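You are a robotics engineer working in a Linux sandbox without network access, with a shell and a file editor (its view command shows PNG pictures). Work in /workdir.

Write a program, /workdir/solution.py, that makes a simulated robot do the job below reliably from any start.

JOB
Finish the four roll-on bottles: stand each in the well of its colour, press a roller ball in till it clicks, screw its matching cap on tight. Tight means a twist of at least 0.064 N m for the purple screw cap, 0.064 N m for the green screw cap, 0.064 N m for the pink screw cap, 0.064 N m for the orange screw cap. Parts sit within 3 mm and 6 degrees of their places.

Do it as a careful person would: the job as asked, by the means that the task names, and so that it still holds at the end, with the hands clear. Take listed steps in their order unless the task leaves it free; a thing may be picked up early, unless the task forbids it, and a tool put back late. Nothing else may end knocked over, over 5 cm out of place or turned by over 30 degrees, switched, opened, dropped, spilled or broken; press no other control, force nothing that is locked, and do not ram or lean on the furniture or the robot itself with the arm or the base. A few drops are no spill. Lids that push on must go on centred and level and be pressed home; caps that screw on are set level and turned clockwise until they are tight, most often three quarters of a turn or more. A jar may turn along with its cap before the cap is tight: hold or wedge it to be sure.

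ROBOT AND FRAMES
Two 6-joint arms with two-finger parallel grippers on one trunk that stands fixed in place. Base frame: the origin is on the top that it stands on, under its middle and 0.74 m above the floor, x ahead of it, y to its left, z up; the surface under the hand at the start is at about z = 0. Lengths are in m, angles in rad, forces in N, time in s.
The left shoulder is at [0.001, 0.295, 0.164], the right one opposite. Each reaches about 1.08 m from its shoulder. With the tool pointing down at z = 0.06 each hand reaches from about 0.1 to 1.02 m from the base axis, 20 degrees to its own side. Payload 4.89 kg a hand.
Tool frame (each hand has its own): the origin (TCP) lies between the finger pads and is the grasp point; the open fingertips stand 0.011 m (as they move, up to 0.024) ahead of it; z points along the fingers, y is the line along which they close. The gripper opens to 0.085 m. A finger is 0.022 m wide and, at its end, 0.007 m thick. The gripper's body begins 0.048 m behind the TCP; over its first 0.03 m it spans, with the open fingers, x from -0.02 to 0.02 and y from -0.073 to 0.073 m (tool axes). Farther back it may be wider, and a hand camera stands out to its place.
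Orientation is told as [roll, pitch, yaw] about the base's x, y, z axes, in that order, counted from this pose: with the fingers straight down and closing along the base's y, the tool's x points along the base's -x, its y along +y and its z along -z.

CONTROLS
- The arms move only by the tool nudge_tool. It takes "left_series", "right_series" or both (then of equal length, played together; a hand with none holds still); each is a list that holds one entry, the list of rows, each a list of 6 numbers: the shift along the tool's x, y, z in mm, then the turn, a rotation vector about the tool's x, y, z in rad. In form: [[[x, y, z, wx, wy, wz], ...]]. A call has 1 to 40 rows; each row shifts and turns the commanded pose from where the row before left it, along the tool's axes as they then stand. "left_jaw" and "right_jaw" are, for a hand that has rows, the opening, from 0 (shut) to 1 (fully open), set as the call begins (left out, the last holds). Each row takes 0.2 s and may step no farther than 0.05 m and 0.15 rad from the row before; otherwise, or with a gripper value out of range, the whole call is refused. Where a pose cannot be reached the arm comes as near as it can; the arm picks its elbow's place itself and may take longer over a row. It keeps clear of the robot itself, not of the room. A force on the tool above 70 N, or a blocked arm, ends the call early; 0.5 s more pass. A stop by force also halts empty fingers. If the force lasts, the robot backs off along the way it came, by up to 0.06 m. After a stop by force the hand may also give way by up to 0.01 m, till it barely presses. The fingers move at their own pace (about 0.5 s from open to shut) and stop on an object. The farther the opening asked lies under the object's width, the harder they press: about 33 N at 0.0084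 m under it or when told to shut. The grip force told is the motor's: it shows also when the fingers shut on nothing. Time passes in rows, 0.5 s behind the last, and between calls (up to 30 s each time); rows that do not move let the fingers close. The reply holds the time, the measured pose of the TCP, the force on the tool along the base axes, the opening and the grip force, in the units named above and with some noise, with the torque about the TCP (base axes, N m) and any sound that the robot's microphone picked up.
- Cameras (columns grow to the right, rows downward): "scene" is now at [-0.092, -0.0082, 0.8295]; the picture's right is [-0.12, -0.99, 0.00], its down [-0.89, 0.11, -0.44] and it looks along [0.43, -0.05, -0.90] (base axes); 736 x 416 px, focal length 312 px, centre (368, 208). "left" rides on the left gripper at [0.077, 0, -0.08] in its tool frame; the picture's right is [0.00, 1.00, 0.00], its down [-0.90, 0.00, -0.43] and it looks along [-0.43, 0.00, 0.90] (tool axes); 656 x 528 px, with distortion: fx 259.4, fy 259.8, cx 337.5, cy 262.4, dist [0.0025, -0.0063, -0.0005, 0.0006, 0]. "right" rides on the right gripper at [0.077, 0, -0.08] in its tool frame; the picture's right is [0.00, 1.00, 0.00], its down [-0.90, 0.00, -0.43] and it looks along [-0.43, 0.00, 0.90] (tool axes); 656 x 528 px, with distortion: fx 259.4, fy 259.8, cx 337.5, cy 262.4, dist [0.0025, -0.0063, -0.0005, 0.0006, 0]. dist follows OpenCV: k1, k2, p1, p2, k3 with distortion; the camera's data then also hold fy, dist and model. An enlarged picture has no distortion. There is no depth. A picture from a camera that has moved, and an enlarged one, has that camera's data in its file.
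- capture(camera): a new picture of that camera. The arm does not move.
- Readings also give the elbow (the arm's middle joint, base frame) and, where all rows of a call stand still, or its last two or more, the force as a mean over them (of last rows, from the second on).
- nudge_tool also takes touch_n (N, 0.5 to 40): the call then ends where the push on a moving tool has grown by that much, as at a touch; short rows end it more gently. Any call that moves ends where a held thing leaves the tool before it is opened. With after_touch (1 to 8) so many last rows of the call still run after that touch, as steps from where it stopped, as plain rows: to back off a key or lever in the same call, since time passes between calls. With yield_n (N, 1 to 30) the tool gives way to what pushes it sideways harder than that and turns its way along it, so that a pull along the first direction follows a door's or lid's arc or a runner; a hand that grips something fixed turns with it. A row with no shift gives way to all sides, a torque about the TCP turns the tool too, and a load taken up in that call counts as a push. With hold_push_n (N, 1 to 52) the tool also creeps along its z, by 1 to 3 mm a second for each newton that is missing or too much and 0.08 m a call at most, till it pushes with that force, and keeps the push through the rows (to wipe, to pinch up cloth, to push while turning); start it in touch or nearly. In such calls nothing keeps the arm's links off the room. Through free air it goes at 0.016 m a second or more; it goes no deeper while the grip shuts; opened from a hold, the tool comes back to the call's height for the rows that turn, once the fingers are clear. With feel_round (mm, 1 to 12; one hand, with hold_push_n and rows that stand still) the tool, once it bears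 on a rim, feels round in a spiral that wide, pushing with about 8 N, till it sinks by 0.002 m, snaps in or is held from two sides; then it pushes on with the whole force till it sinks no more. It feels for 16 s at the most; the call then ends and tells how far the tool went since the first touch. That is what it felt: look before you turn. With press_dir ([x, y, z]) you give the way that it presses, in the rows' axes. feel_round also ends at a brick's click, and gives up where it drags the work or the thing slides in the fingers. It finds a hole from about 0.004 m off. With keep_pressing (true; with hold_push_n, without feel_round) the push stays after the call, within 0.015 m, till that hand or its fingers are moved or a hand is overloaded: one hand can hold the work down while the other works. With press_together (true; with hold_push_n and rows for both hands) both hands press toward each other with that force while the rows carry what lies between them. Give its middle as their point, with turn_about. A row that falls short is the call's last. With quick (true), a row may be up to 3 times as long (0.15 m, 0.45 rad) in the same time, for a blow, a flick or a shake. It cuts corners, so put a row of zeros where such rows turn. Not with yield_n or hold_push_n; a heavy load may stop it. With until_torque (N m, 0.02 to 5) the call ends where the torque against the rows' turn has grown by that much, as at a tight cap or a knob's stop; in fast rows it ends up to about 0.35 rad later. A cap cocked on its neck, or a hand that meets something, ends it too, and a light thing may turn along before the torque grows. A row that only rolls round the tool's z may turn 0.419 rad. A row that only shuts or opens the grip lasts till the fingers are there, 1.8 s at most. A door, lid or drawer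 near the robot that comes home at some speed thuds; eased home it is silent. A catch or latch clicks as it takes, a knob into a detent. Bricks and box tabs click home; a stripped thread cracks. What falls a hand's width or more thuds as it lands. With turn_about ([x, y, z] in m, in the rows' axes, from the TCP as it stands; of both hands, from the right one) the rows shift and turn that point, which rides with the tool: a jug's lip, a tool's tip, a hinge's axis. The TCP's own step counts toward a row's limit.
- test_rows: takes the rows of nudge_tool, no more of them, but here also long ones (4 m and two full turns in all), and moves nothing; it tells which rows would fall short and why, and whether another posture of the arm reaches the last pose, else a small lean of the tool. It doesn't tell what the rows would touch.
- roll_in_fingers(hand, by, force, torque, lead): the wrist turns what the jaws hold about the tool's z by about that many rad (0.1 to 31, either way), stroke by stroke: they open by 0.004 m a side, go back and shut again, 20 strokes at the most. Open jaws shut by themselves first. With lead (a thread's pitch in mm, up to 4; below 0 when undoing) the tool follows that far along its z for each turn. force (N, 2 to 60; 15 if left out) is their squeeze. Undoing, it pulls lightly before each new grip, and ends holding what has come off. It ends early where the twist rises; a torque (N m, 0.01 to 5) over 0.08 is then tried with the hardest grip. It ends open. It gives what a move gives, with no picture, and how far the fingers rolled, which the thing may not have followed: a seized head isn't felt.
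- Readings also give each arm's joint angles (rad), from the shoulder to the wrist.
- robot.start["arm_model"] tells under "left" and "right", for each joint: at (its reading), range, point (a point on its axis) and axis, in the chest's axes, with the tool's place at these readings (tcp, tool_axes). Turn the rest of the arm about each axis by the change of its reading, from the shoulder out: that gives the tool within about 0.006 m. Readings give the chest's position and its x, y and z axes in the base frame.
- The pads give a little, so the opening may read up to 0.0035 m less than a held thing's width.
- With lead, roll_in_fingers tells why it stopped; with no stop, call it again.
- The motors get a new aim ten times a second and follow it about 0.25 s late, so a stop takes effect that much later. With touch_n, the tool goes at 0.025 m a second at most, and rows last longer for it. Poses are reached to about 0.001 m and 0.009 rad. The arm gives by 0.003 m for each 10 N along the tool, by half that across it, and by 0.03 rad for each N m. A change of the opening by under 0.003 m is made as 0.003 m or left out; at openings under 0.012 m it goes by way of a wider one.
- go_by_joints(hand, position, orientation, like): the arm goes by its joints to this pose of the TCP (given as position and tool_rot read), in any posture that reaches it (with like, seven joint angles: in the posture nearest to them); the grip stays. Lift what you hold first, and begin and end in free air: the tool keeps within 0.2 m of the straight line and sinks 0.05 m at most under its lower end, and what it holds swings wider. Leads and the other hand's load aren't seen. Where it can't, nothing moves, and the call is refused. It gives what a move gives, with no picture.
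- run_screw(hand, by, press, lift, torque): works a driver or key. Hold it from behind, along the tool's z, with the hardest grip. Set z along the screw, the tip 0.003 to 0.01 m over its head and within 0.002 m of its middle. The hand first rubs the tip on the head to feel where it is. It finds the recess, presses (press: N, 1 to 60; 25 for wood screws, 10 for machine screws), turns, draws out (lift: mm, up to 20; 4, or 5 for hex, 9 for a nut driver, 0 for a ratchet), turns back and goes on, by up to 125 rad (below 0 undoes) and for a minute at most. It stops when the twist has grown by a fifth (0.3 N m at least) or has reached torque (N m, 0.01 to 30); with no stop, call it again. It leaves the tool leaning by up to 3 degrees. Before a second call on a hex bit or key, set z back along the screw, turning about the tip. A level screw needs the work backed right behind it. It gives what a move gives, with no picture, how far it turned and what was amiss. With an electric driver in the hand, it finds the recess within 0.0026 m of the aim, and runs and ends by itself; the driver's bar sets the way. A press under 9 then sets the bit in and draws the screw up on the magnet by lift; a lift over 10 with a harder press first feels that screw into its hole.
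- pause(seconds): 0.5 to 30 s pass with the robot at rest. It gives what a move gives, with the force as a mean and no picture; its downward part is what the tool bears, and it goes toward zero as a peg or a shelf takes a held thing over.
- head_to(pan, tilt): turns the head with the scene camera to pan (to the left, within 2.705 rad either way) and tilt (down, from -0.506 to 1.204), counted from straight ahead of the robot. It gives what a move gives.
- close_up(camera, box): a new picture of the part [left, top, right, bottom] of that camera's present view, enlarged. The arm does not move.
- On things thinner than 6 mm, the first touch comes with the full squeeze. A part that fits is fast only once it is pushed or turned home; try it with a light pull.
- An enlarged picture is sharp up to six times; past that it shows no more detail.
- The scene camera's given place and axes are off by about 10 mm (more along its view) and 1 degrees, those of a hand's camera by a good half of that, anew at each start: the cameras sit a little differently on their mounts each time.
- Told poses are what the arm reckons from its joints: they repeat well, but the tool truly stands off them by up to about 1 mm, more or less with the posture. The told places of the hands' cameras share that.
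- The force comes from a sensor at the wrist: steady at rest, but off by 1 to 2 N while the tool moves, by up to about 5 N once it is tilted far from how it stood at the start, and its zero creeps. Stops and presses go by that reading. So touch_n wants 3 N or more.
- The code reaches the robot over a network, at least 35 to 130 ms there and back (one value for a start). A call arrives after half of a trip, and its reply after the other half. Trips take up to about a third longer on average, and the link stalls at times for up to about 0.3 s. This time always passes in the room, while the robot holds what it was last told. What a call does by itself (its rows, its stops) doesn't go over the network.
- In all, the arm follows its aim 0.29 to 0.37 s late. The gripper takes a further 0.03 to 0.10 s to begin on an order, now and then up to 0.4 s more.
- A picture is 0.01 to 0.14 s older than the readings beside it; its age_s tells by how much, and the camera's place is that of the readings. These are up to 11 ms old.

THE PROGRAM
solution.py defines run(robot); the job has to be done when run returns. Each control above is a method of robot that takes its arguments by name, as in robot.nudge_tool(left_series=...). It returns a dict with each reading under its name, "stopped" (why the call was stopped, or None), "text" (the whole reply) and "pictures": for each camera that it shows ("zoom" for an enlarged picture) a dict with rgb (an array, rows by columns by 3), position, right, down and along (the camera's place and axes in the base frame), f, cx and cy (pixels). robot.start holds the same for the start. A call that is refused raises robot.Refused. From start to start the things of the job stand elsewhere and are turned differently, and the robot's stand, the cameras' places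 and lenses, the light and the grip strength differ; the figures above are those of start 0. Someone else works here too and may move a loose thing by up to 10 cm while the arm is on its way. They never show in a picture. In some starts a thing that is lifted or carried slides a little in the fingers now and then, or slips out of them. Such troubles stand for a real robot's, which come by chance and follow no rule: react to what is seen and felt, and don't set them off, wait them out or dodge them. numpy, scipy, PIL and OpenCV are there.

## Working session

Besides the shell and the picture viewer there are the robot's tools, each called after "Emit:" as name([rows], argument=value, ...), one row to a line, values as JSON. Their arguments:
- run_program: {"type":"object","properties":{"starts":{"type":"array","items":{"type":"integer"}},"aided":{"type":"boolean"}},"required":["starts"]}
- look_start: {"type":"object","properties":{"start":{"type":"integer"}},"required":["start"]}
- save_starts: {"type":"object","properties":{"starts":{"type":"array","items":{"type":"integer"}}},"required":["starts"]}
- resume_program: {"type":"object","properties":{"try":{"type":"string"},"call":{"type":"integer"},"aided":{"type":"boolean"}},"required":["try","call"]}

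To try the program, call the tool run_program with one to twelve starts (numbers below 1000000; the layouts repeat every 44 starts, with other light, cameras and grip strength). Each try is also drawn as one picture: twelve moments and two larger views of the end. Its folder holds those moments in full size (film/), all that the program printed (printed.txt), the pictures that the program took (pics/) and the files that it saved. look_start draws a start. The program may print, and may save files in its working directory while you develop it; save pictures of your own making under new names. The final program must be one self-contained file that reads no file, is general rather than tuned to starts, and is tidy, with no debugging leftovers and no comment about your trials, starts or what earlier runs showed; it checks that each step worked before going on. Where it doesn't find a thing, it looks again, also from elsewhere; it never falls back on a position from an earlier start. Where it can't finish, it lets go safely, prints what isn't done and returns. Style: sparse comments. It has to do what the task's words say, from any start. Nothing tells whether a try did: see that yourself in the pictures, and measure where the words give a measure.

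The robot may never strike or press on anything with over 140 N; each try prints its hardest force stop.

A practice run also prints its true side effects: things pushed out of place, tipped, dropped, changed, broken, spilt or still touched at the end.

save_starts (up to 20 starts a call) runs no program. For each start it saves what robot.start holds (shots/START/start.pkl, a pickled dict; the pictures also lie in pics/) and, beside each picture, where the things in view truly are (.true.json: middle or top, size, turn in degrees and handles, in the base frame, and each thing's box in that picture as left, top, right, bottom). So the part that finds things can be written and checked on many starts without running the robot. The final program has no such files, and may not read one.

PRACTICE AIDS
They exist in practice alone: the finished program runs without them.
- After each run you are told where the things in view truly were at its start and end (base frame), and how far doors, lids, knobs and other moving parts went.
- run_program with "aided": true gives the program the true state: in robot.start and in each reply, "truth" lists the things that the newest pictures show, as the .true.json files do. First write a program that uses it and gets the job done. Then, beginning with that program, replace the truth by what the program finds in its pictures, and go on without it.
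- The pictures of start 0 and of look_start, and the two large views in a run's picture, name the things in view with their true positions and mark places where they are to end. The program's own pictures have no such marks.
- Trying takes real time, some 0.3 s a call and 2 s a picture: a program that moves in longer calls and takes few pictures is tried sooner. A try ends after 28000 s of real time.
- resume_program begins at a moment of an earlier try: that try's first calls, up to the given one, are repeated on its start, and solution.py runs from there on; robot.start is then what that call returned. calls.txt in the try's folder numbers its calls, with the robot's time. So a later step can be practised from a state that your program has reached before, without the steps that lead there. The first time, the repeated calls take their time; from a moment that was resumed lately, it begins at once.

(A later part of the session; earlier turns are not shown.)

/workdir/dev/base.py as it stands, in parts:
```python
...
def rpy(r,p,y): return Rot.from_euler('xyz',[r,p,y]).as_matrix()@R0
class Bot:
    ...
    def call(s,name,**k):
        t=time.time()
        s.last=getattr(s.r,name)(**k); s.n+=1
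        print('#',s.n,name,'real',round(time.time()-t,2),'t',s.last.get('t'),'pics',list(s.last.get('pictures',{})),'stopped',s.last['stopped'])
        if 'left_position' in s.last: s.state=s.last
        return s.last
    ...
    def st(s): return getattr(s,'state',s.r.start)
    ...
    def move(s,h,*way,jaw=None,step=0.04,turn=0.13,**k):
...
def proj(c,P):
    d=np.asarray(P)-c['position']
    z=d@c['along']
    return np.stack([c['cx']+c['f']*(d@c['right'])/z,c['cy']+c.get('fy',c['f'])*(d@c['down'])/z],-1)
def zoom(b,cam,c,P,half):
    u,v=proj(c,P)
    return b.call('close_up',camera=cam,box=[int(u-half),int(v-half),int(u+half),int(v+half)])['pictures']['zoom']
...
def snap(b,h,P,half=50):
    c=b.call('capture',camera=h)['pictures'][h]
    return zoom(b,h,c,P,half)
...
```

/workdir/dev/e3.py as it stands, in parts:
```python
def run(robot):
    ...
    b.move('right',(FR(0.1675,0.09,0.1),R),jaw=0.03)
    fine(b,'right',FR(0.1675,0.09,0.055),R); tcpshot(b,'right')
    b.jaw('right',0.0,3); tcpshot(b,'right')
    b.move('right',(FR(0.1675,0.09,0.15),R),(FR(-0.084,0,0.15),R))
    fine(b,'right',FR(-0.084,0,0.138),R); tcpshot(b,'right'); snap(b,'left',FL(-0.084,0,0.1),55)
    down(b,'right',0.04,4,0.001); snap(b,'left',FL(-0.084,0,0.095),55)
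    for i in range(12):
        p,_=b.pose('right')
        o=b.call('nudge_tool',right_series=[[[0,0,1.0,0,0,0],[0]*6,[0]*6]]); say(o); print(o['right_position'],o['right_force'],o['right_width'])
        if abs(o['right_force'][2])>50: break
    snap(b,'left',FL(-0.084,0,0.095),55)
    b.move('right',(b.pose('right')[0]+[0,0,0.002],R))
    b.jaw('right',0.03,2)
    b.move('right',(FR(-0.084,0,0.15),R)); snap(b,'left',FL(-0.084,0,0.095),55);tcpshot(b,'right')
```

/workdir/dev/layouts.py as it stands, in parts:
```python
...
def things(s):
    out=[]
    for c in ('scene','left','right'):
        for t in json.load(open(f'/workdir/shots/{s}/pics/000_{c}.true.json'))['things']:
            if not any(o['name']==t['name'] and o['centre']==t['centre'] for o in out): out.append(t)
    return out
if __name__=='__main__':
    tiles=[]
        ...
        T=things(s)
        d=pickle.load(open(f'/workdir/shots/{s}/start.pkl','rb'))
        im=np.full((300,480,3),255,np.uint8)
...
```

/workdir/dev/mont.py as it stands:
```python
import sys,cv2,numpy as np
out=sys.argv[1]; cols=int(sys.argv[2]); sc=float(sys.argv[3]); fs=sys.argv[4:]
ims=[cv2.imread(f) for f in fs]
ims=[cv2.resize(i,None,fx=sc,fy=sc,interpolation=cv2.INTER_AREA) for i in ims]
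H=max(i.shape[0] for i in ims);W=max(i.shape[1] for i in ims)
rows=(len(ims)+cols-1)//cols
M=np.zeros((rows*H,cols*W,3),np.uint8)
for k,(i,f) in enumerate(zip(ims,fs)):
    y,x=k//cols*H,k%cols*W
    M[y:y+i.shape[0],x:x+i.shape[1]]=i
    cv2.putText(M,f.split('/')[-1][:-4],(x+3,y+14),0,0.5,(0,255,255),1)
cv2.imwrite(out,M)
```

View /workdir/dev/m.png

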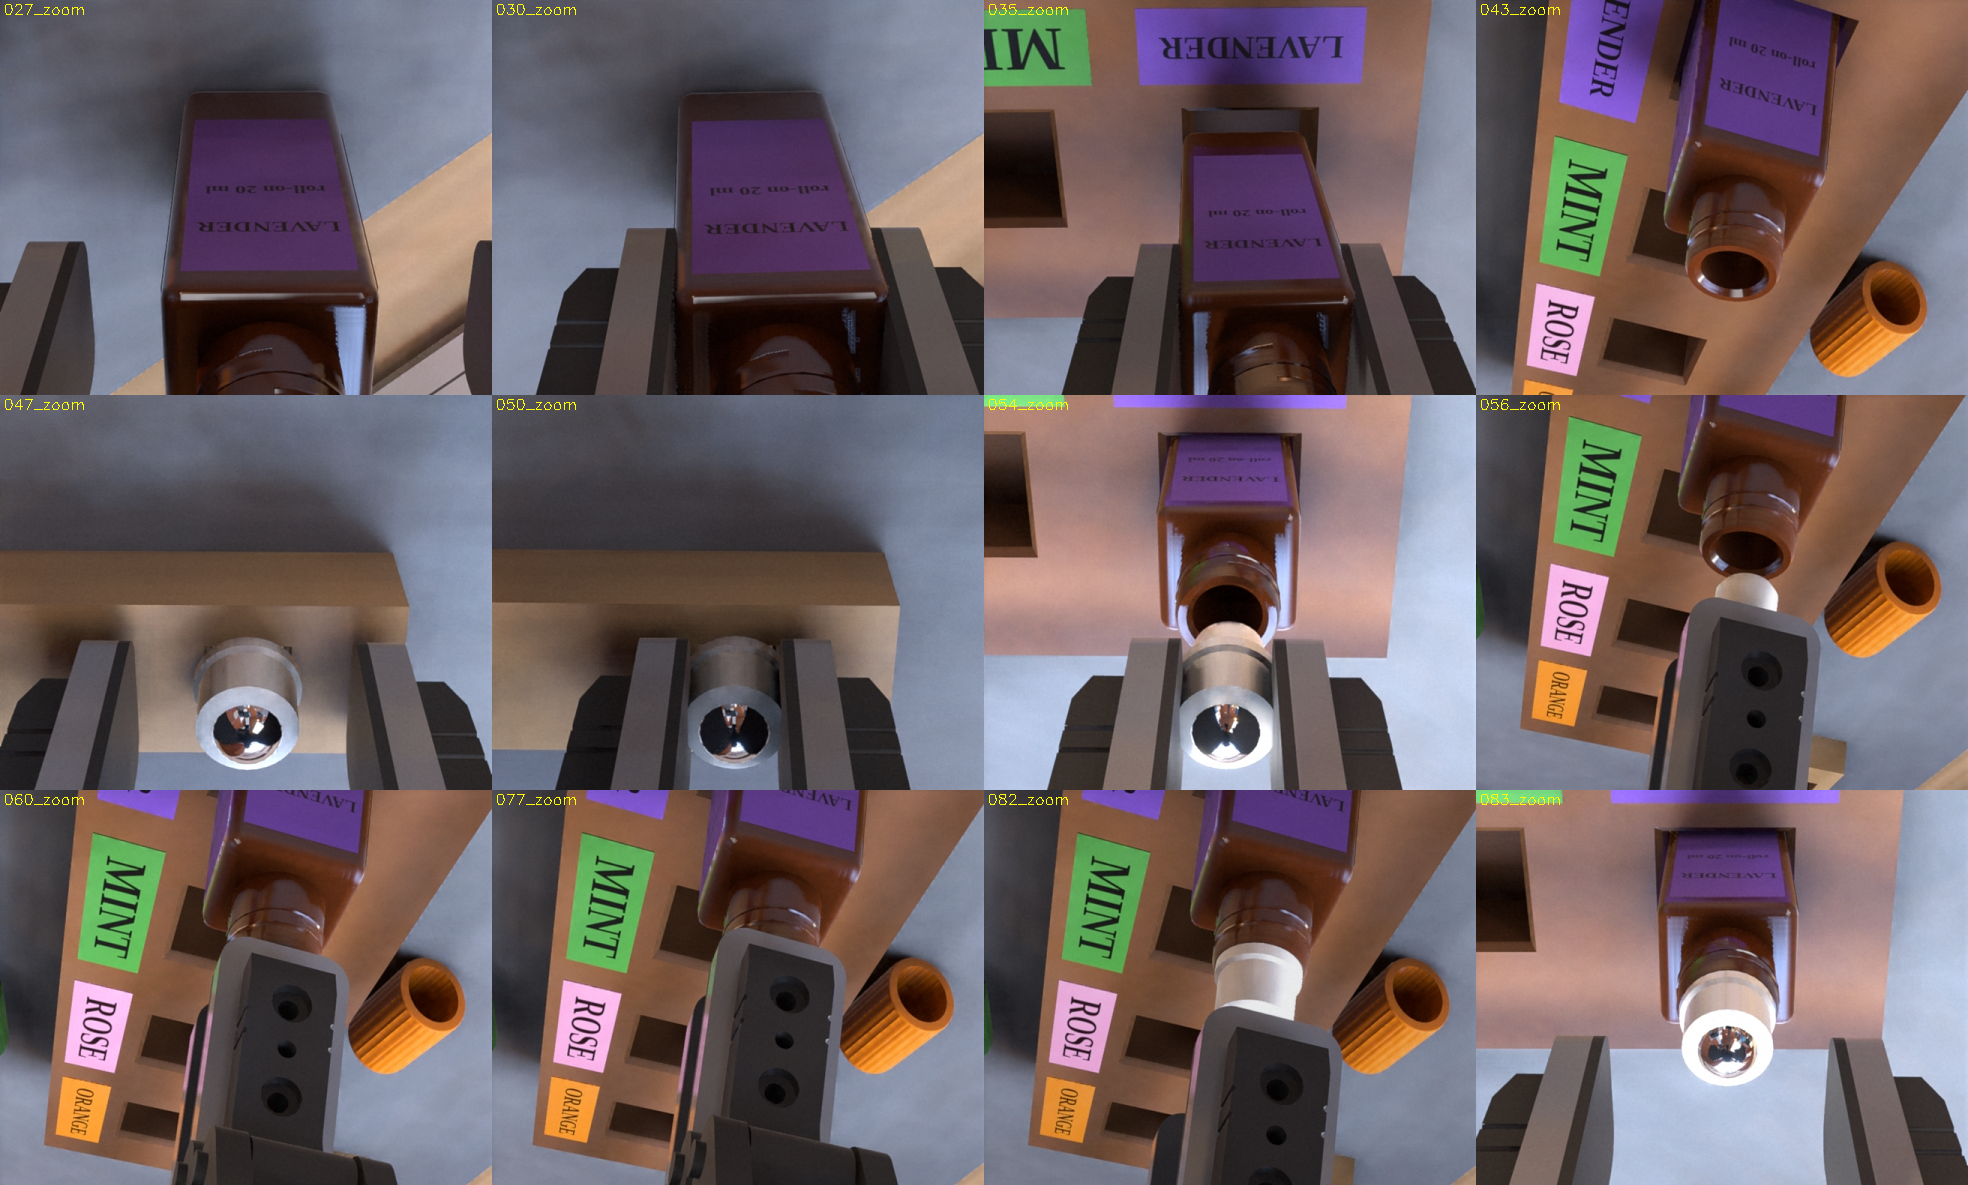

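```bash
cd /workdir; cat > dev/room.py <<'E'
import sys; sys.path.insert(0,'dev')
from base import *
from layouts import things
def frame(s):
    T=things(s)
    balls=sorted([t for t in T if 'ball' in t['name']],key=lambda t:-t['centre'][1])
    a=np.radians(balls[0]['yaw']); u=np.array([np.cos(a),np.sin(a),0]); v=np.array([-u[1],u[0],0])
    o=np.array(balls[0]['centre'])-u*.1675-v*.09; o[2]=0
    return o,u,v,T
if __name__=='__main__':
    tiles=[]
    for s in map(int,sys.argv[1:]):
        o,u,v,T=frame(s); c=pickle.load(open(f'shots/{s}/start.pkl','rb'))['pictures']['scene']
        X,Y=np.meshgrid(np.arange(-900,900,3.),np.arange(600,-600,-3.))
        uv=proj(c,o+X[...,None]*u/1000+Y[...,None]*v/1000).astype(np.float32)
        im=cv2.remap(c['rgb'],uv[...,0]-.5,uv[...,1]-.5,cv2.INTER_CUBIC)[...,::-1].copy()
        for x in range(0,600,100): cv2.line(im,(x,0),(x,400),(0,255,255))
        for x in range(0,400,100): cv2.line(im,(0,x),(600,x),(0,255,255))
        for b in ([.06,.42,0],[.06,-.42,0],[0,0,0]):
            d=np.array(b)-o; cv2.circle(im,(int(300+d@u*1000/3),int(200-d@v*1000/3)),25,(0,0,255))
        cv2.putText(im,str(s),(5,20),0,.7,(255,255,255),2); tiles.append(im)
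    cv2.imwrite('dev/m.png',np.vstack([np.hstack(tiles[i:i+3]) for i in range(0,len(tiles),3)]))
E
python3 dev/room.py 0 2 3 6 9 20 22 24 33 37 41 43
python3 - <<'E'
import sys; sys.path.insert(0,'/workdir/dev')
from base import *
L=pickle.load(open('/workdir/runs/007_start0/cal0.pkl','rb'))
import re
views=[np.array([float(x) for x in l[6:-2].split()]) for l in open('/workdir/runs/007_start0/printed.txt') if l.startswith('view')]
for l,v in zip(L,views): print(np.round((np.array(l['state'][l['h']+'_position'])-v)*1000,1),end=' ')
E
```

```text
[-0.2  0.1 -0.2] [ 0.1 -0.1  0.3] [-0.3  0.1 -0.6] [0.2 0.2 0.6] [-0.1 -0.7 -0.3] [0.6 0.1 0.3] [-0.1 -0.4 -0.1] [-0.2 -0.5 -0.3] [0.1 0.5 0.4] [ 0.  -0.1 -0.2] [-0.3  0.2 -0.5] [-0.2 -0.2  0.2] [ 0.5 -0.1  0. ] [ 0.2  0.6 -0.5] [ 0.5  0.3 -0.9] [-0.4  0.6  0.2] [ 0.6 -0.1  0.4] [-0.2 -0.  -0.4] [ 9.2  6.5 -0.3] [ 0.5 -0.2 -0.3] [-1.   0.7  0.2] [ 0.5 -0.6  0.6] [-0.5  0.1 -1.1] [0.  0.1 0.2] [ 0.3 -0.3  0.3] [0.2 0.5 0.3] [-0.1 -0.1 -0.2] [-0.3 -0.1 -0. ] 
```

View /workdir/dev/m.png

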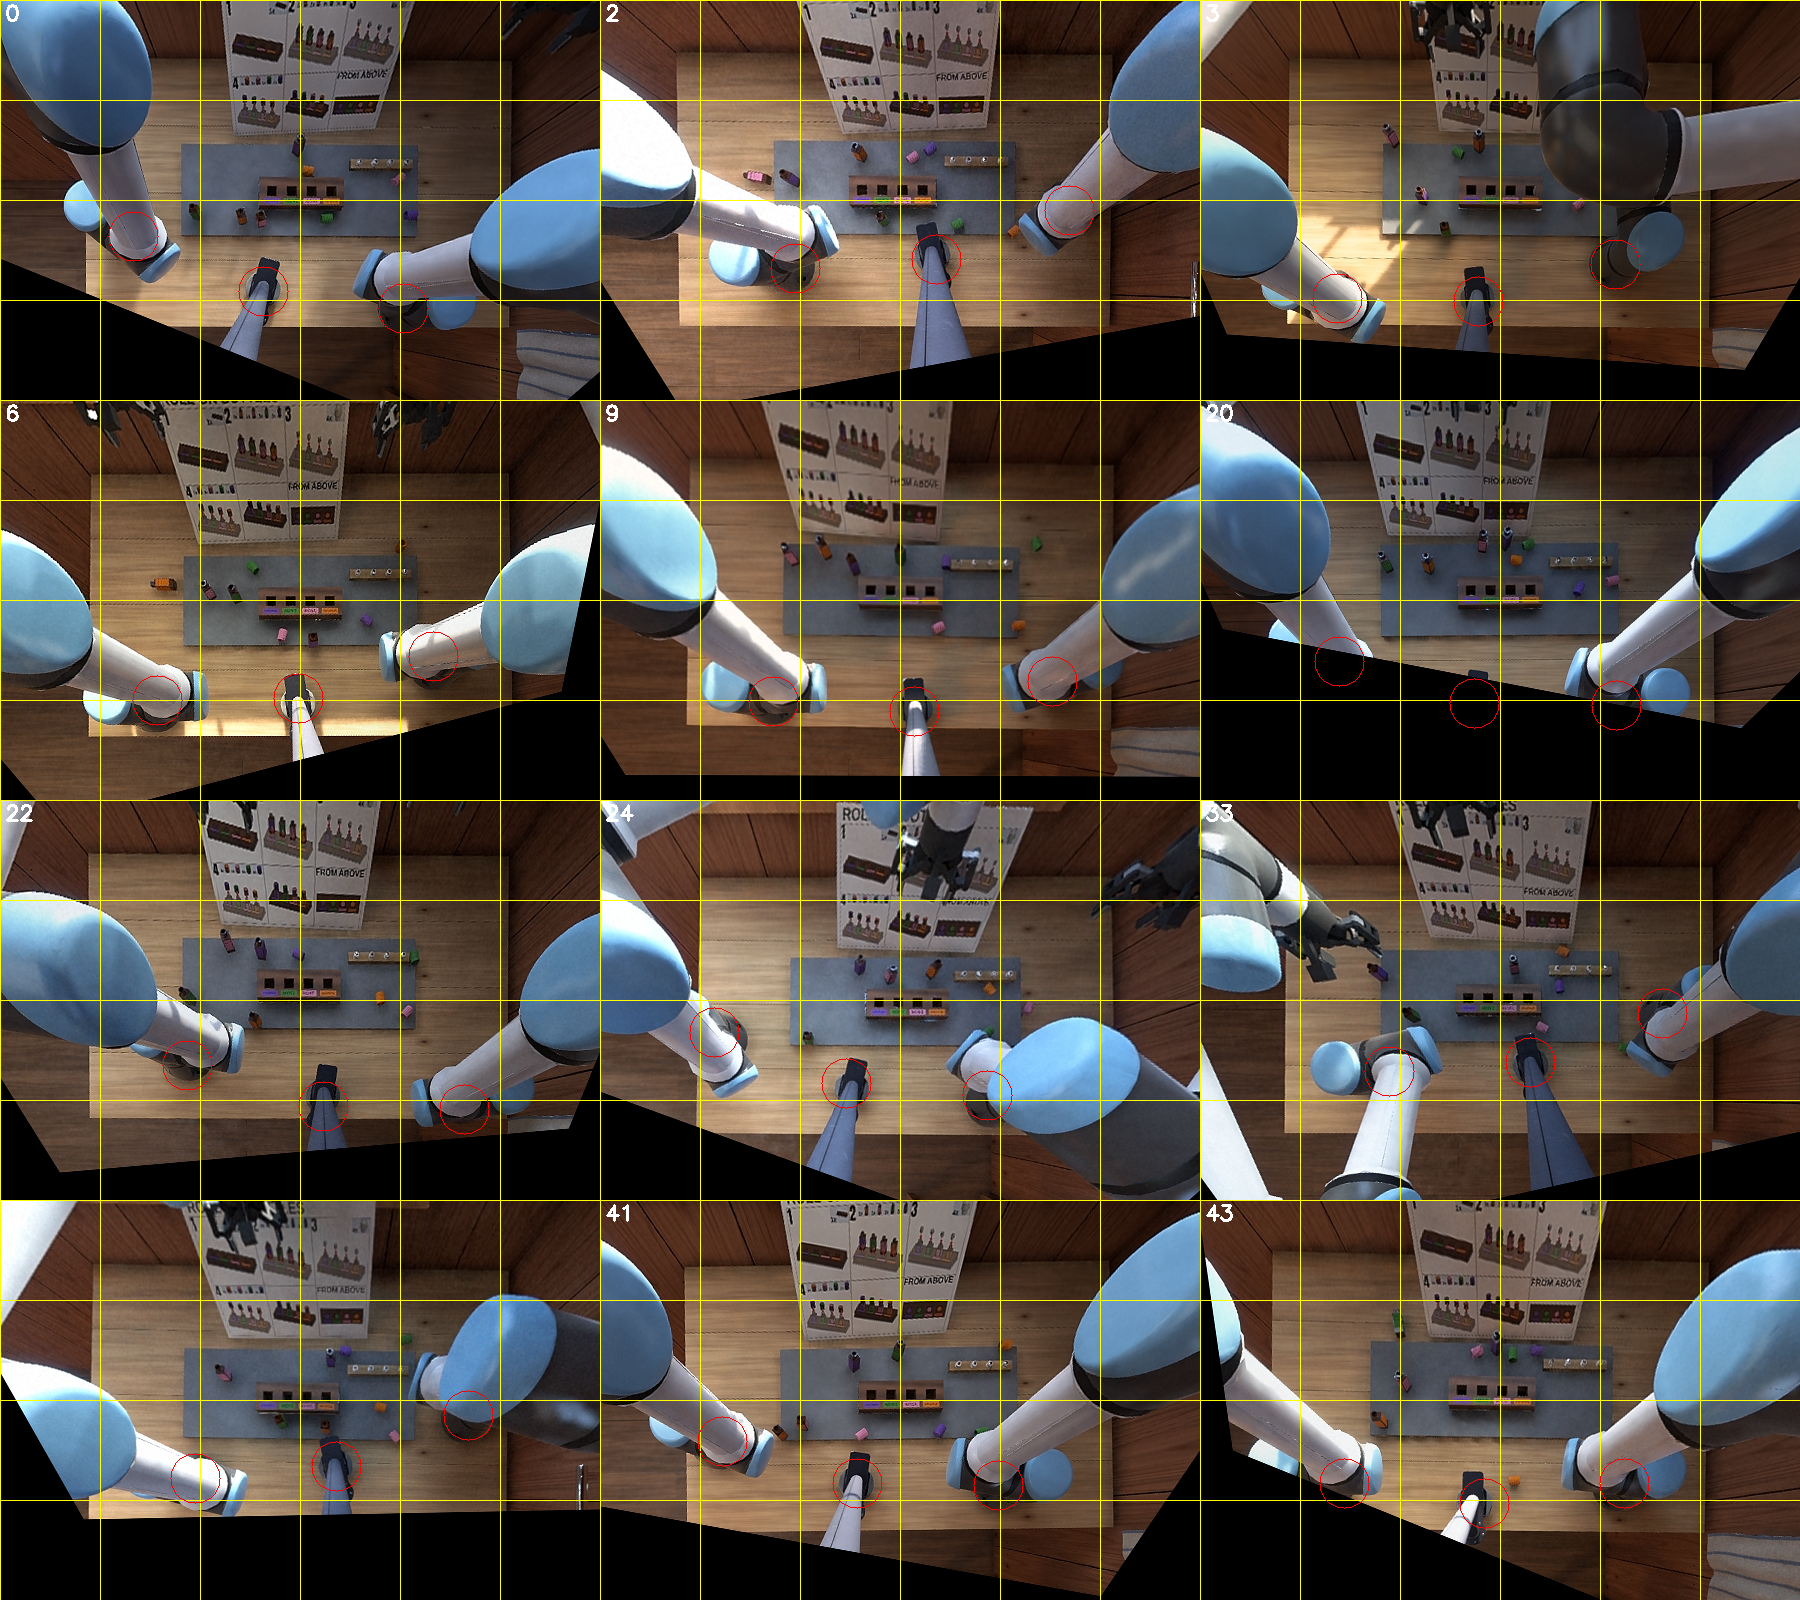

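```bash
cd /workdir; cat >> dev/base.py <<'E'
from scipy.optimize import least_squares
MOUNT0={'right':np.r_[0.007e-3,0.0684e-3,-1.1184e-3,np.radians([0.435,-0.3113,-0.1858])],'left':np.r_[-5.2466e-3,1.7297e-3,6.3603e-3,np.radians([0.3082,0.3942,0.1763])]}
def cam(c,m):
    A=np.stack([c['right'],c['down'],c['along']],1); U,_,V=np.linalg.svd(A);A=U@V
    d=dict(c); d['position']=c['position']+A@m[:3]; A=A@Rot.from_rotvec(m[3:6]).as_matrix()
    d['right'],d['down'],d['along']=A.T
    return d
def cmask(rgb,k):
    hsv=cv2.cvtColor(cv2.GaussianBlur(rgb,(0,0),1),cv2.COLOR_RGB2HSV);H,S,Vv=[hsv[...,i].astype(int) for i in range(3)]
    return {'purple':(H>122)&(H<145)&(S>100),'green':(H>40)&(H<75)&(S>80),'pink':(H>145)&(H<178)&(S>60),'orange':(H>6)&(H<22)&(S>180)}[k]
DIRS=np.stack([np.cos(np.arange(48)*np.pi/24),np.sin(np.arange(48)*np.pi/24)],1)
def cyl(p,ax,r=.012,l=.031):
    e=np.cross(ax,[0.3,0.2,1.]);e/=np.linalg.norm(e);f=np.cross(ax,e);t=np.arange(64)*np.pi/32
    ring=r*(np.cos(t)[:,None]*e+np.sin(t)[:,None]*f)
    return np.r_[p+ring+ax*l/2,p+ring-ax*l/2]
def capfit(c,k,p0):
    q=proj(c,p0)
    cs=[x[:,0]+.5 for x in cv2.findContours(cmask(c['rgb'],k).astype(np.uint8),0,1)[0] if cv2.contourArea(x)>500]
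    C=min(cs,key=lambda x:np.linalg.norm(x.mean(0)-q)); h=(C@DIRS.T).max(0)+.5
    f=lambda x:(proj(c,cyl(np.r_[x[:2],p0[2]],np.array([np.cos(x[2]),np.sin(x[2]),0])))@DIRS.T).max(0)-h
    s=min((least_squares(f,np.r_[p0[:2],a],loss='soft_l1',x_scale=[.001,.001,.1]) for a in(0,.8,1.6,2.4)),key=lambda s:s.cost)
    print('capfit',s.x,np.median(abs(s.fun)),np.median(s.fun))
    return np.r_[s.x[:2],p0[2]],s.x[2]
def yt(yaw,tilt): return rpy(0,tilt,yaw)
E
cat > dev/e4.py <<'E'
def run(robot):
    b=Bot(robot); b.state=b.call('pause',seconds=0.5)
    def frame(o,a):
        a=np.radians(a);u=np.array([np.cos(a),np.sin(a),0]);v=np.array([-u[1],u[0],0])
        return lambda x,y,z: np.array([o[0],o[1],0])+u*x+v*y+[0,0,z], a+np.pi/2
    FL,aL=frame((.29399,-.03485),-75.25); FR,aR=frame((.29401,-.03378),-75.39)
    o=b.call('test_rows',right_series=[[[0,0,-50,0,0,0],[0,300,0,0,0,0],[300,0,0,0,0,0]]]); print(o)
    b.move('left',([0.3,0.3,0.3],yt(0,0)))
    b.move('right',([0.33,-0.05,0.2],yt(0,0)),([0.33,-0.03,0.2],rpy(1.0,0,0)),jaw=0.035)
    b.move('right',([0.33,0.0,0.2],rpy(1.45,0,0)))
    log=[]
    def rec(h):
        c=b.call('capture',camera=h)['pictures'][h]
        log.append((h,c,{k:v for k,v in b.st.items() if k!='pictures'})); return c
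    def recz(h,P,half):
        c=rec(h); z=zoom(b,h,c,P,half); log.append((h,z,log[-1][2]))
    b.move('left',([0.37,0.05,0.4],yt(0,0.3)))
    recz('left',[0.31,-0.08,0.2],130)
    b.move('right',([0.33,0.0,0.2],rpy(1.45,0,0)@Rot.from_rotvec([0,0,-1.5]).as_matrix()))
    recz('left',[0.31,-0.08,0.2],130)
    b.move('right',([0.33,-0.03,0.2],rpy(1.0,0,0)),([0.35,-0.25,0.2],yt(0,0)))
    b.move('left',([0.2,0.2,0.25],yt(-2.0,-0.6)));rec('left')
    b.move('left',([0.3,0.1,0.25],yt(-2.6,-0.9)));rec('left')
    b.move('left',([0.35,0.25,0.3],yt(-1.2,-0.9)));rec('left')
    b.move('left',([0.45,0.35,0.3],yt(-0.2,-0.9)));rec('left')
    b.move('left',([0.35,0.3,0.3],yt(0,0)))
    b.move('right',([0.35,-0.33,0.1],yt(0,0)))
    P=np.array([0.319,-0.361,0.024])
    z=cam(snap(b,'right',P,55),MOUNT0['right']); p,a=capfit(z,'purple',P)
    pickle.dump(log,open('geo.pkl','wb'))
E
cat dev/base.py dev/e4.py > solution.py
```

```text
(no output)
```

Emit:
resume_program(try="runs/008_start0", call=69, aided=true)

```text
start 0: the program ran to its end; ended at 122 s after 24 calls; force stops 0; side effects: none; picture: runs/009_start0/film.png
truly, at the start (base frame, m): lavender oil bottle middle [0.419, 0.008, 0.048], turned 155.0 degrees; mint oil bottle middle [0.16, 0.242, 0.048], turned -170.0 degrees; rose oil bottle middle [0.189, 0.057, 0.048], turned -145.0 degrees; orange oil bottle middle [0.183, 0.112, 0.048], turned 33.0 degrees; roller ball middle [0.424, -0.173, 0.031], turned -75.0 degrees; purple screw cap middle [0.322, -0.36, 0.024], turned -87.0 degrees; roller ball middle [0.436, -0.216, 0.031], turned -75.0 degrees; green screw cap middle [0.248, -0.125, 0.024], turned 116.0 degrees; roller ball middle [0.447, -0.26, 0.031], turned -75.0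 degrees; pink screw cap middle [0.413, -0.298, 0.024], turned -82.0 degrees; roller ball middle [0.459, -0.303, 0.031], turned -75.0 degrees; orange screw cap middle [0.366, -0.037, 0.024], turned 137.0 degrees; roll-on bottle leaflet middle [0.576, 0.033, 0.133], turned -72.0 degrees; capping block middle [0.294, -0.034, 0.03], turned -75.0 degrees; grey work board middle [0.313, -0.029, 0.014], turned -75.0 degrees
truly, at the end (base frame, m): lavender oil bottle middle [0.273, 0.048, 0.06], turned -165.0 degrees; mint oil bottle middle [0.161, 0.242, 0.048], turned -170.0 degrees; rose oil bottle middle [0.189, 0.057, 0.048], turned -145.0 degrees; orange oil bottle middle [0.183, 0.112, 0.048], turned 33.0 degrees; roller ball middle [0.273, 0.048, 0.098], turned -76.0 degrees; purple screw cap middle [0.319, -0.361, 0.024], turned -165.0 degrees; roller ball middle [0.436, -0.216, 0.031], turned -75.0 degrees; green screw cap middle [0.245, -0.126, 0.024], turned -161.0 degrees; roller ball middle [0.447, -0.26, 0.031], turned -75.0 degrees; pink screw cap middle [0.412, -0.301, 0.024], turned -127.0 degrees; roller ball middle [0.459, -0.303, 0.031], turned -75.0 degrees; orange screw cap middle [0.363, -0.037, 0.024], turned -176.0 degrees; capping block middle [0.294, -0.034, 0.03], turned -75.0 degrees; grey work board middle [0.313, -0.029, 0.014], turned -75.0 degrees; roll-on bottle leaflet middle [0.576, 0.033, 0.133], turned -72.0 degrees
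0] T [0.06, -0.06, 0.0] w 0.0852 0.0
# 4 nudge_tool real 4.81 t 94.7 pics [] stopped None
   err mm [0.7 0.8 0.4] rot [-0.003  0.005  0.007] F [-0.3, -5.8, 0.9] T [0.31, -0.03, -0.08] w 0.0356 0.0
# 5 nudge_tool real 2.98 t 96.2 pics [] stopped None
   err mm [-0.1  0.2  0. ] rot [-0.012  0.    -0.005] F [-1.0, -6.1, 1.6] T [-0.14, -0.01, -0.13] w 0.0356 0.2
# 6 nudge_tool real 3.63 t 98.4 pics [] stopped None
   err mm [-0.3 -0.3  0.3] rot [-0.0019 -0.005  -0.0064] F [-0.2, 1.4, -0.3] T [-0.22, -0.03, 0.06] w 0.0852 0.0
# 7 capture real 1.25 t None pics ['left'] stopped None
# 8 close_up real 1.01 t None pics ['zoom'] stopped None
# 9 nudge_tool real 5.96 t 101.7 pics [] stopped None
   err mm [ 0.1  0.1 -0.1] rot [ 0.0026 -0.0038  0.0026] F [-1.0, -6.7, 2.5] T [-0.26, 0.0, -0.18] w 0.0356 0.1
# 10 capture real 1.3 t None pics ['left'] stopped None
# 11 close_up real 1.08 t None pics ['zoom'] stopped None
# 12 nudge_tool real 8.18 t 106.7 pics [] stopped None
   err mm [-0.6 -0.8  0.8] rot [ 0.005  0.005 -0.005] F [-0.1, -0.6, -0.7] T [0.07, -0.02, -0.02] w 0.0356 0.1
# 13 nudge_tool real 7.19 t 110.8 pics [] stopped None
   err mm [-0.5 -0.6  1.1] rot [-0.005  -0.0013  0.0023] F [-1.1, 1.5, 0.5] T [-0.09, -0.15, 0.18] w 0.0852 0.0
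# 14 capture real 2.8 t None pics ['left'] stopped None
# 15 nudge_tool real 2.92 t 112.9 pics [] stopped None
   err mm [ 0.2  0.1 -0.8] rot [ 0.009  0.002 -0.005] F [-2.5, 1.1, 2.3] T [-0.02, -0.45, 0.3] w 0.0852 0.0
# 16 capture real 1.88 t None pics ['left'] stopped None
# 17 nudge_tool real 5.41 t 115.9 pics [] stopped None
   err mm [-0.7  1.1 -0.7] rot [-0.0018  0.0019  0.0069] F [-0.7, 0.7, 0.5] T [0.1, -0.04, 0.09] w 0.0852 0.1
# 18 capture real 1.67 t None pics ['left'] stopped None
# 19 nudge_tool real 2.54 t 117.3 pics [] stopped None
   err mm [-77.1 -75.7   0.3] rot [-0.0037  0.0049 -0.765 ] F [-1.0, 0.8, 0.6] T [0.11, -0.04, 0.07] w 0.0852 0.2
# 20 capture real 1.39 t None pics ['left'] stopped None
# 21 nudge_tool real 4.66 t 120.1 pics [] stopped None
   err mm [ 0.   0.2 -0.1] rot [ 0.004 -0.01   0.002] F [-0.4, -0.6, 0.0] T [0.1, -0.08, 0.01] w 0.0852 0.0
# 22 nudge_tool real 2.94 t 121.7 pics [] stopped None
   err mm [0.  0.5 0.2] rot [-0.002 -0.     0.005] F [-1.1, -0.2, -0.2] T [-0.01, -0.15, 0.0] w 0.0356 0.1
# 23 capture real 1.18 t None pics ['right'] stopped None
# 24 close_up real 0.86 t None pics ['zoom'] stopped None
capfit [ 0.31906081 -0.36057055  1.82964267] 2.209909207682813 2.1488754645304624
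```

```bash
cd /workdir; head -5 runs/009_start0/printed.txt | cut -c1-1200; ls runs/009_start0/pics/*png | tr '\n' ' '; python3 dev/mont.py dev/m.png 3 1 $(ls runs/009_start0/pics/*.png | tail -10 | sed -n '2p;4,8p;10p')
```

```text
# 1 pause real 1.57 t 88.5 pics [] stopped None
# 2 test_rows real 0.7 t None pics [] stopped None
{'stopped': None, 'text': 'right hand would fall short: row 2, 3 (row 2: the arm would meet the other arm; short by 0.174 m and 0.0 rad; no clear posture reaches the last pose from here)', 'right hand would fall short': 'row 2, 3 (row 2: the arm would meet the other arm; short by 0.174 m and 0.0 rad; no clear posture reaches the last pose from here)', 'truth': [{'name': 'lavender oil bottle', 'centre': [0.273, 0.048, 0.06], 'size': [0.025, 0.025, 0.071], 'yaw': -165.0, 'tilt': 0, 'foot_top_z': [0.024, 0.095]}, {'name': 'mint oil bottle', 'centre': [0.161, 0.242, 0.048], 'size': [0.025, 0.025, 0.071], 'yaw': -170.0, 'tilt': 0, 'foot_top_z': [0.012, 0.083]}, {'name': 'rose oil bottle', 'centre': [0.189, 0.057, 0.048], 'size': [0.025, 0.025, 0.071], 'yaw': -145.0, 'tilt': 0, 'foot_top_z': [0.012, 0.083]}, {'name': 'orange oil bottle', 'centre': [0.183, 0.112, 0.048], 'size': [0.025, 0.025, 0.071], 'yaw': 33.0, 'tilt': 0, 'foot_top_z': [0.012, 0.083]}, {'name': 'roller ball', 'centre': [0.273, 0.048, 0.098], 'size': [0.016, 0.016, 0.024], 'yaw': -76.0, 'tilt': 0, 'foot_top_z': [0.086, 0.11]}, {'name': 'purple screw cap', 'centre': [0.319, -0.361, 0.024], 'size': [0.024, 0.024, 0.031], 
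# 3 nudge_tool real 4.38 t 91.5 pics [] stopped None
   err mm [-1.  -0.2  0.4] rot [-0.     0.002  0.003] F [-0.3, -0.4, -1.0] T [0.06, -0.06, 0.0] w 0.0852 0.0
runs/009_start0/pics/084_zoom.png runs/009_start0/pics/093_left.png runs/009_start0/pics/094_zoom.png runs/009_start0/pics/097_left.png runs/009_start0/pics/098_zoom.png runs/009_start0/pics/102_left.png runs/009_start0/pics/104_left.png runs/009_start0/pics/106_left.png runs/009_start0/pics/109_left.png runs/009_start0/pics/112_right.png runs/009_start0/pics/113_zoom.png 
```

View /workdir/dev/m.png

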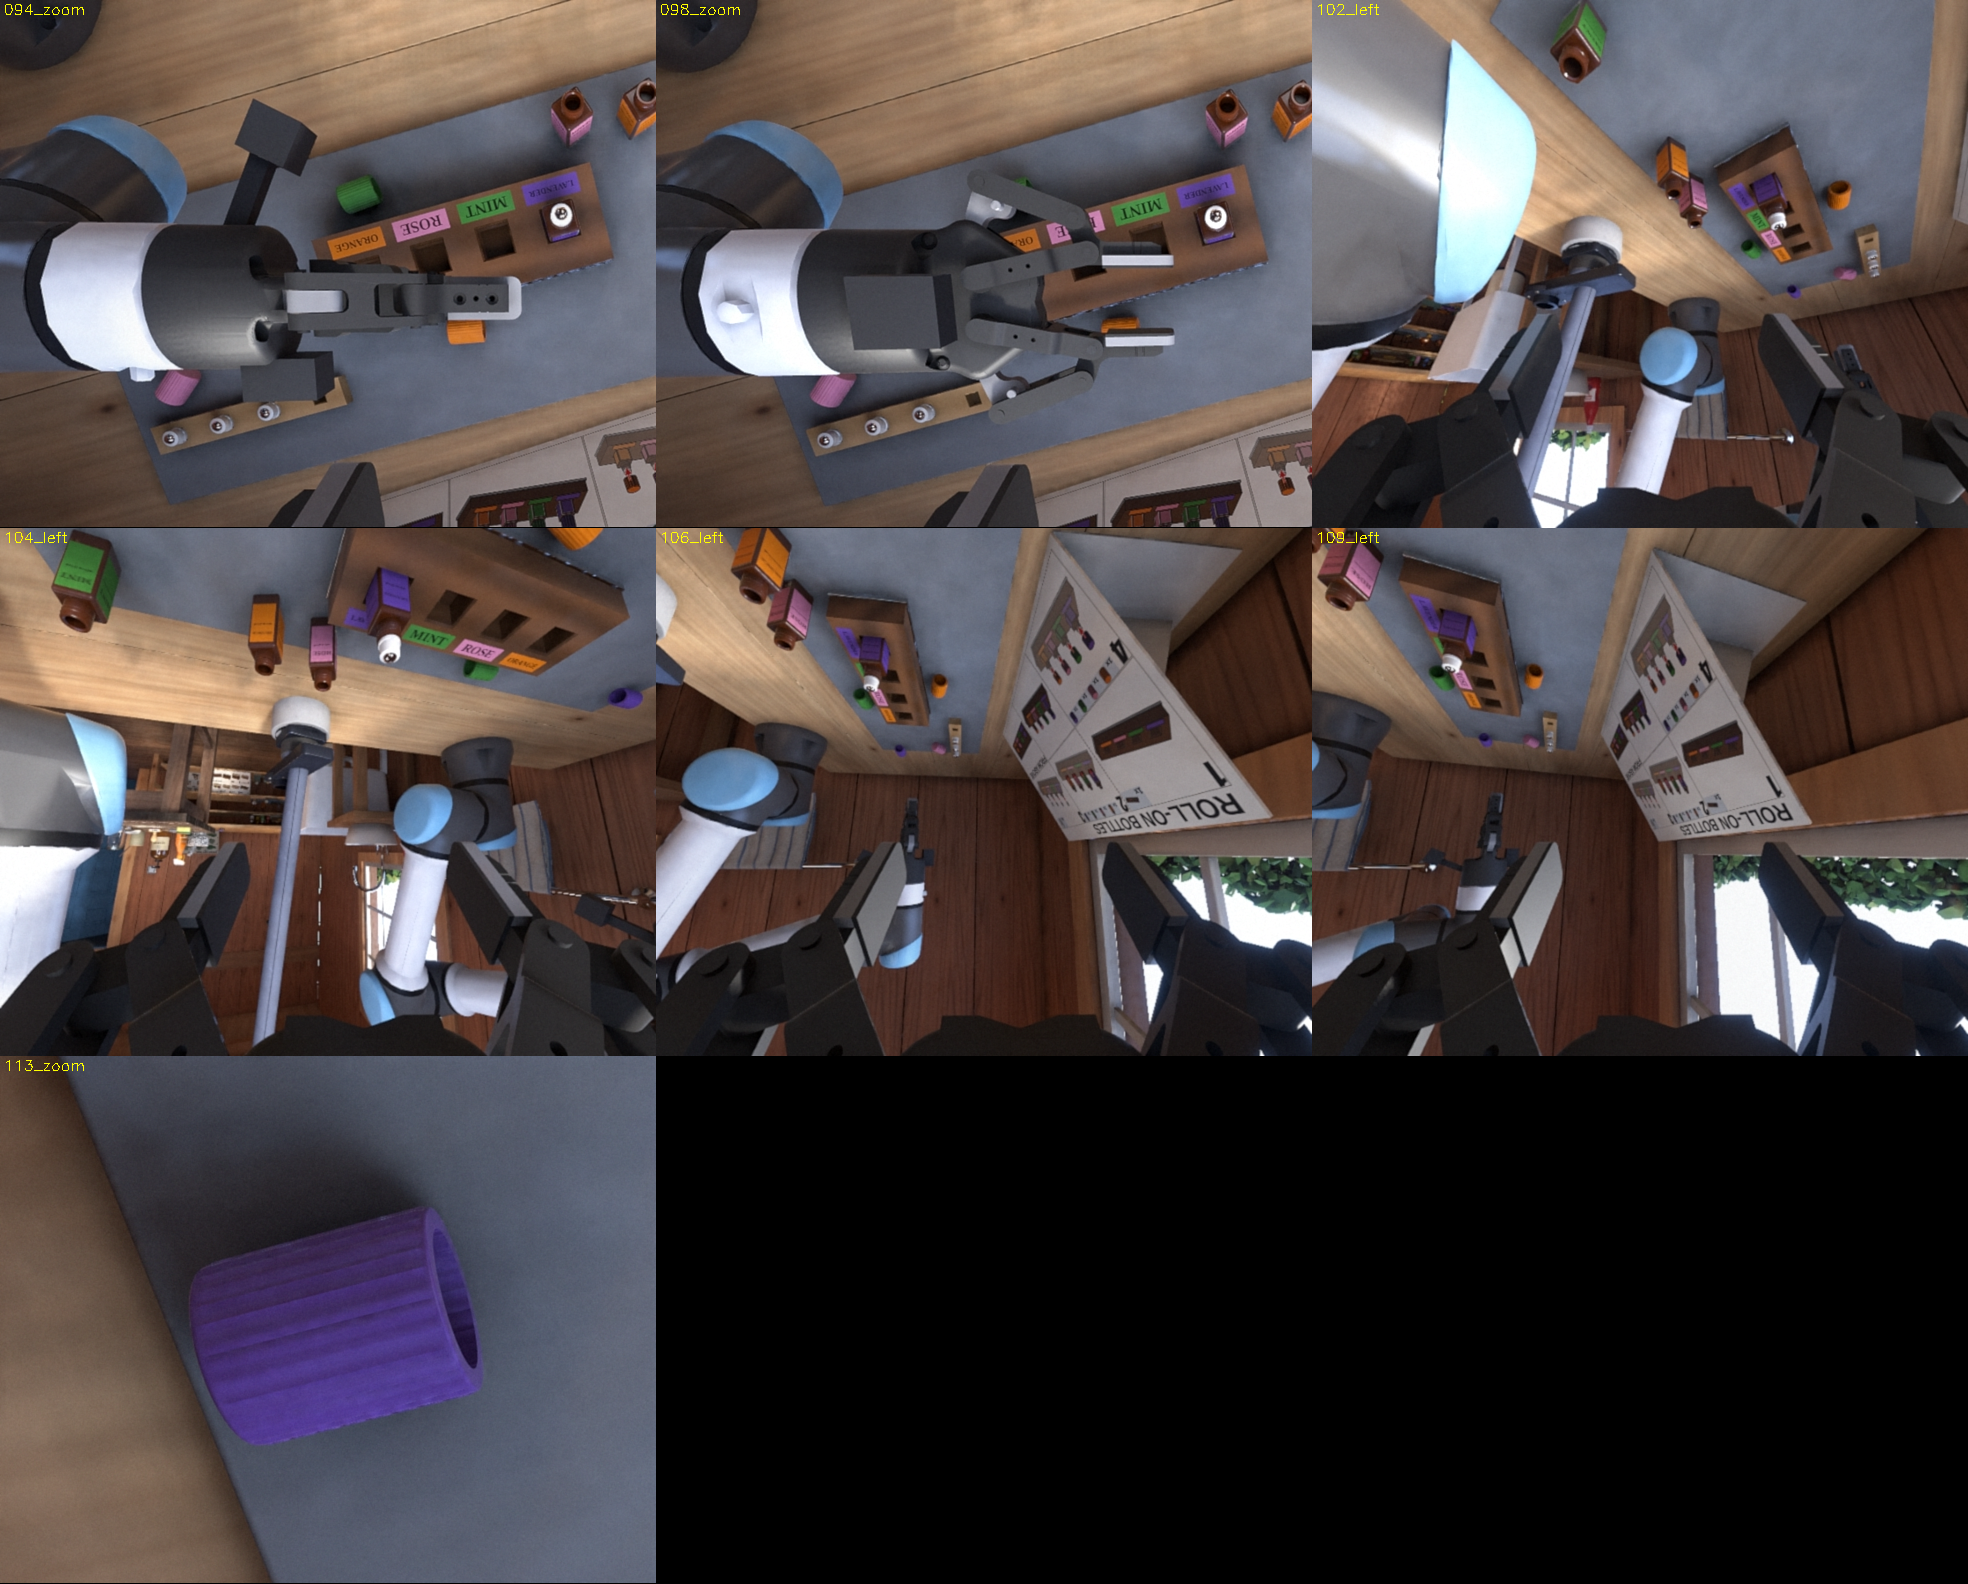

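```bash
cd /workdir; cat > dev/g1.py <<'E'
import sys; sys.path.insert(0,'dev')
from base import *
L=pickle.load(open('runs/009_start0/geo.pkl','rb'))
tiles=[]
for i,ax in((1,0),(3,1)):
    h,c,st=L[i]; c=cam(c,MOUNT0['left']); p=np.array(st['right_position']);R=rpy(*st['right_tool_rot'])
    Z,X=np.meshgrid(np.arange(-260,40,.2),np.arange(120,-80,-.2))
    P=p+Z[...,None]*R[:,2]/1000+X[...,None]*R[:,ax]/1000
    uv=proj(c,P).astype(np.float32)
    im=cv2.remap(c['rgb'],uv[...,0]-.5,uv[...,1]-.5,cv2.INTER_CUBIC)[...,::-1].copy()
    im=(255*(im/255.)**.7).astype(np.uint8)
    for z in range(-260,40,20): cv2.line(im,((z+260)*5,0),((z+260)*5,1000),(0,255,255));cv2.putText(im,str(z),((z+260)*5,15),0,.5,(0,0,0))
    for x in range(-80,120,20): cv2.line(im,(0,(120-x)*5),(1500,(120-x)*5),(0,255,255));cv2.putText(im,str(x),(0,(120-x)*5),0,.5,(0,0,0))
    tiles.append(im[:900] if ax==0 else im[200:]); print(R.T@(c['position']-p))
cv2.imwrite('dev/m.png',np.vstack(tiles))
for l in L[4:]: print(l[2]['left_joint angles'],l[2]['left_position'],l[2]['left_tool_rot'])
E
python3 dev/g1.py
```

```text
[0.00801702 0.29709364 0.00825132]
[-0.29596072  0.0280424   0.01024869]
[-0.208, -0.82, 0.0, 2.304, 1.096, 1.096, -2.302] [0.1995, 0.1994, 0.2511] [0.004, -0.604, -2.0]
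[0.213, -0.01, 0.0, 1.895, 1.14, 1.014, -2.609] [0.3002, 0.1001, 0.2492] [-0.014, -0.897, -2.594]
[-0.689, -0.817, 0.0, 2.307, 1.119, 0.73, -2.051] [0.3493, 0.2511, 0.2993] [-0.004, -0.901, -1.19]
[-0.759, -0.895, 0.0, 2.363, 1.272, 0.686, -1.815] [0.3729, 0.2743, 0.3003] [-0.009, -0.898, -0.958]
```

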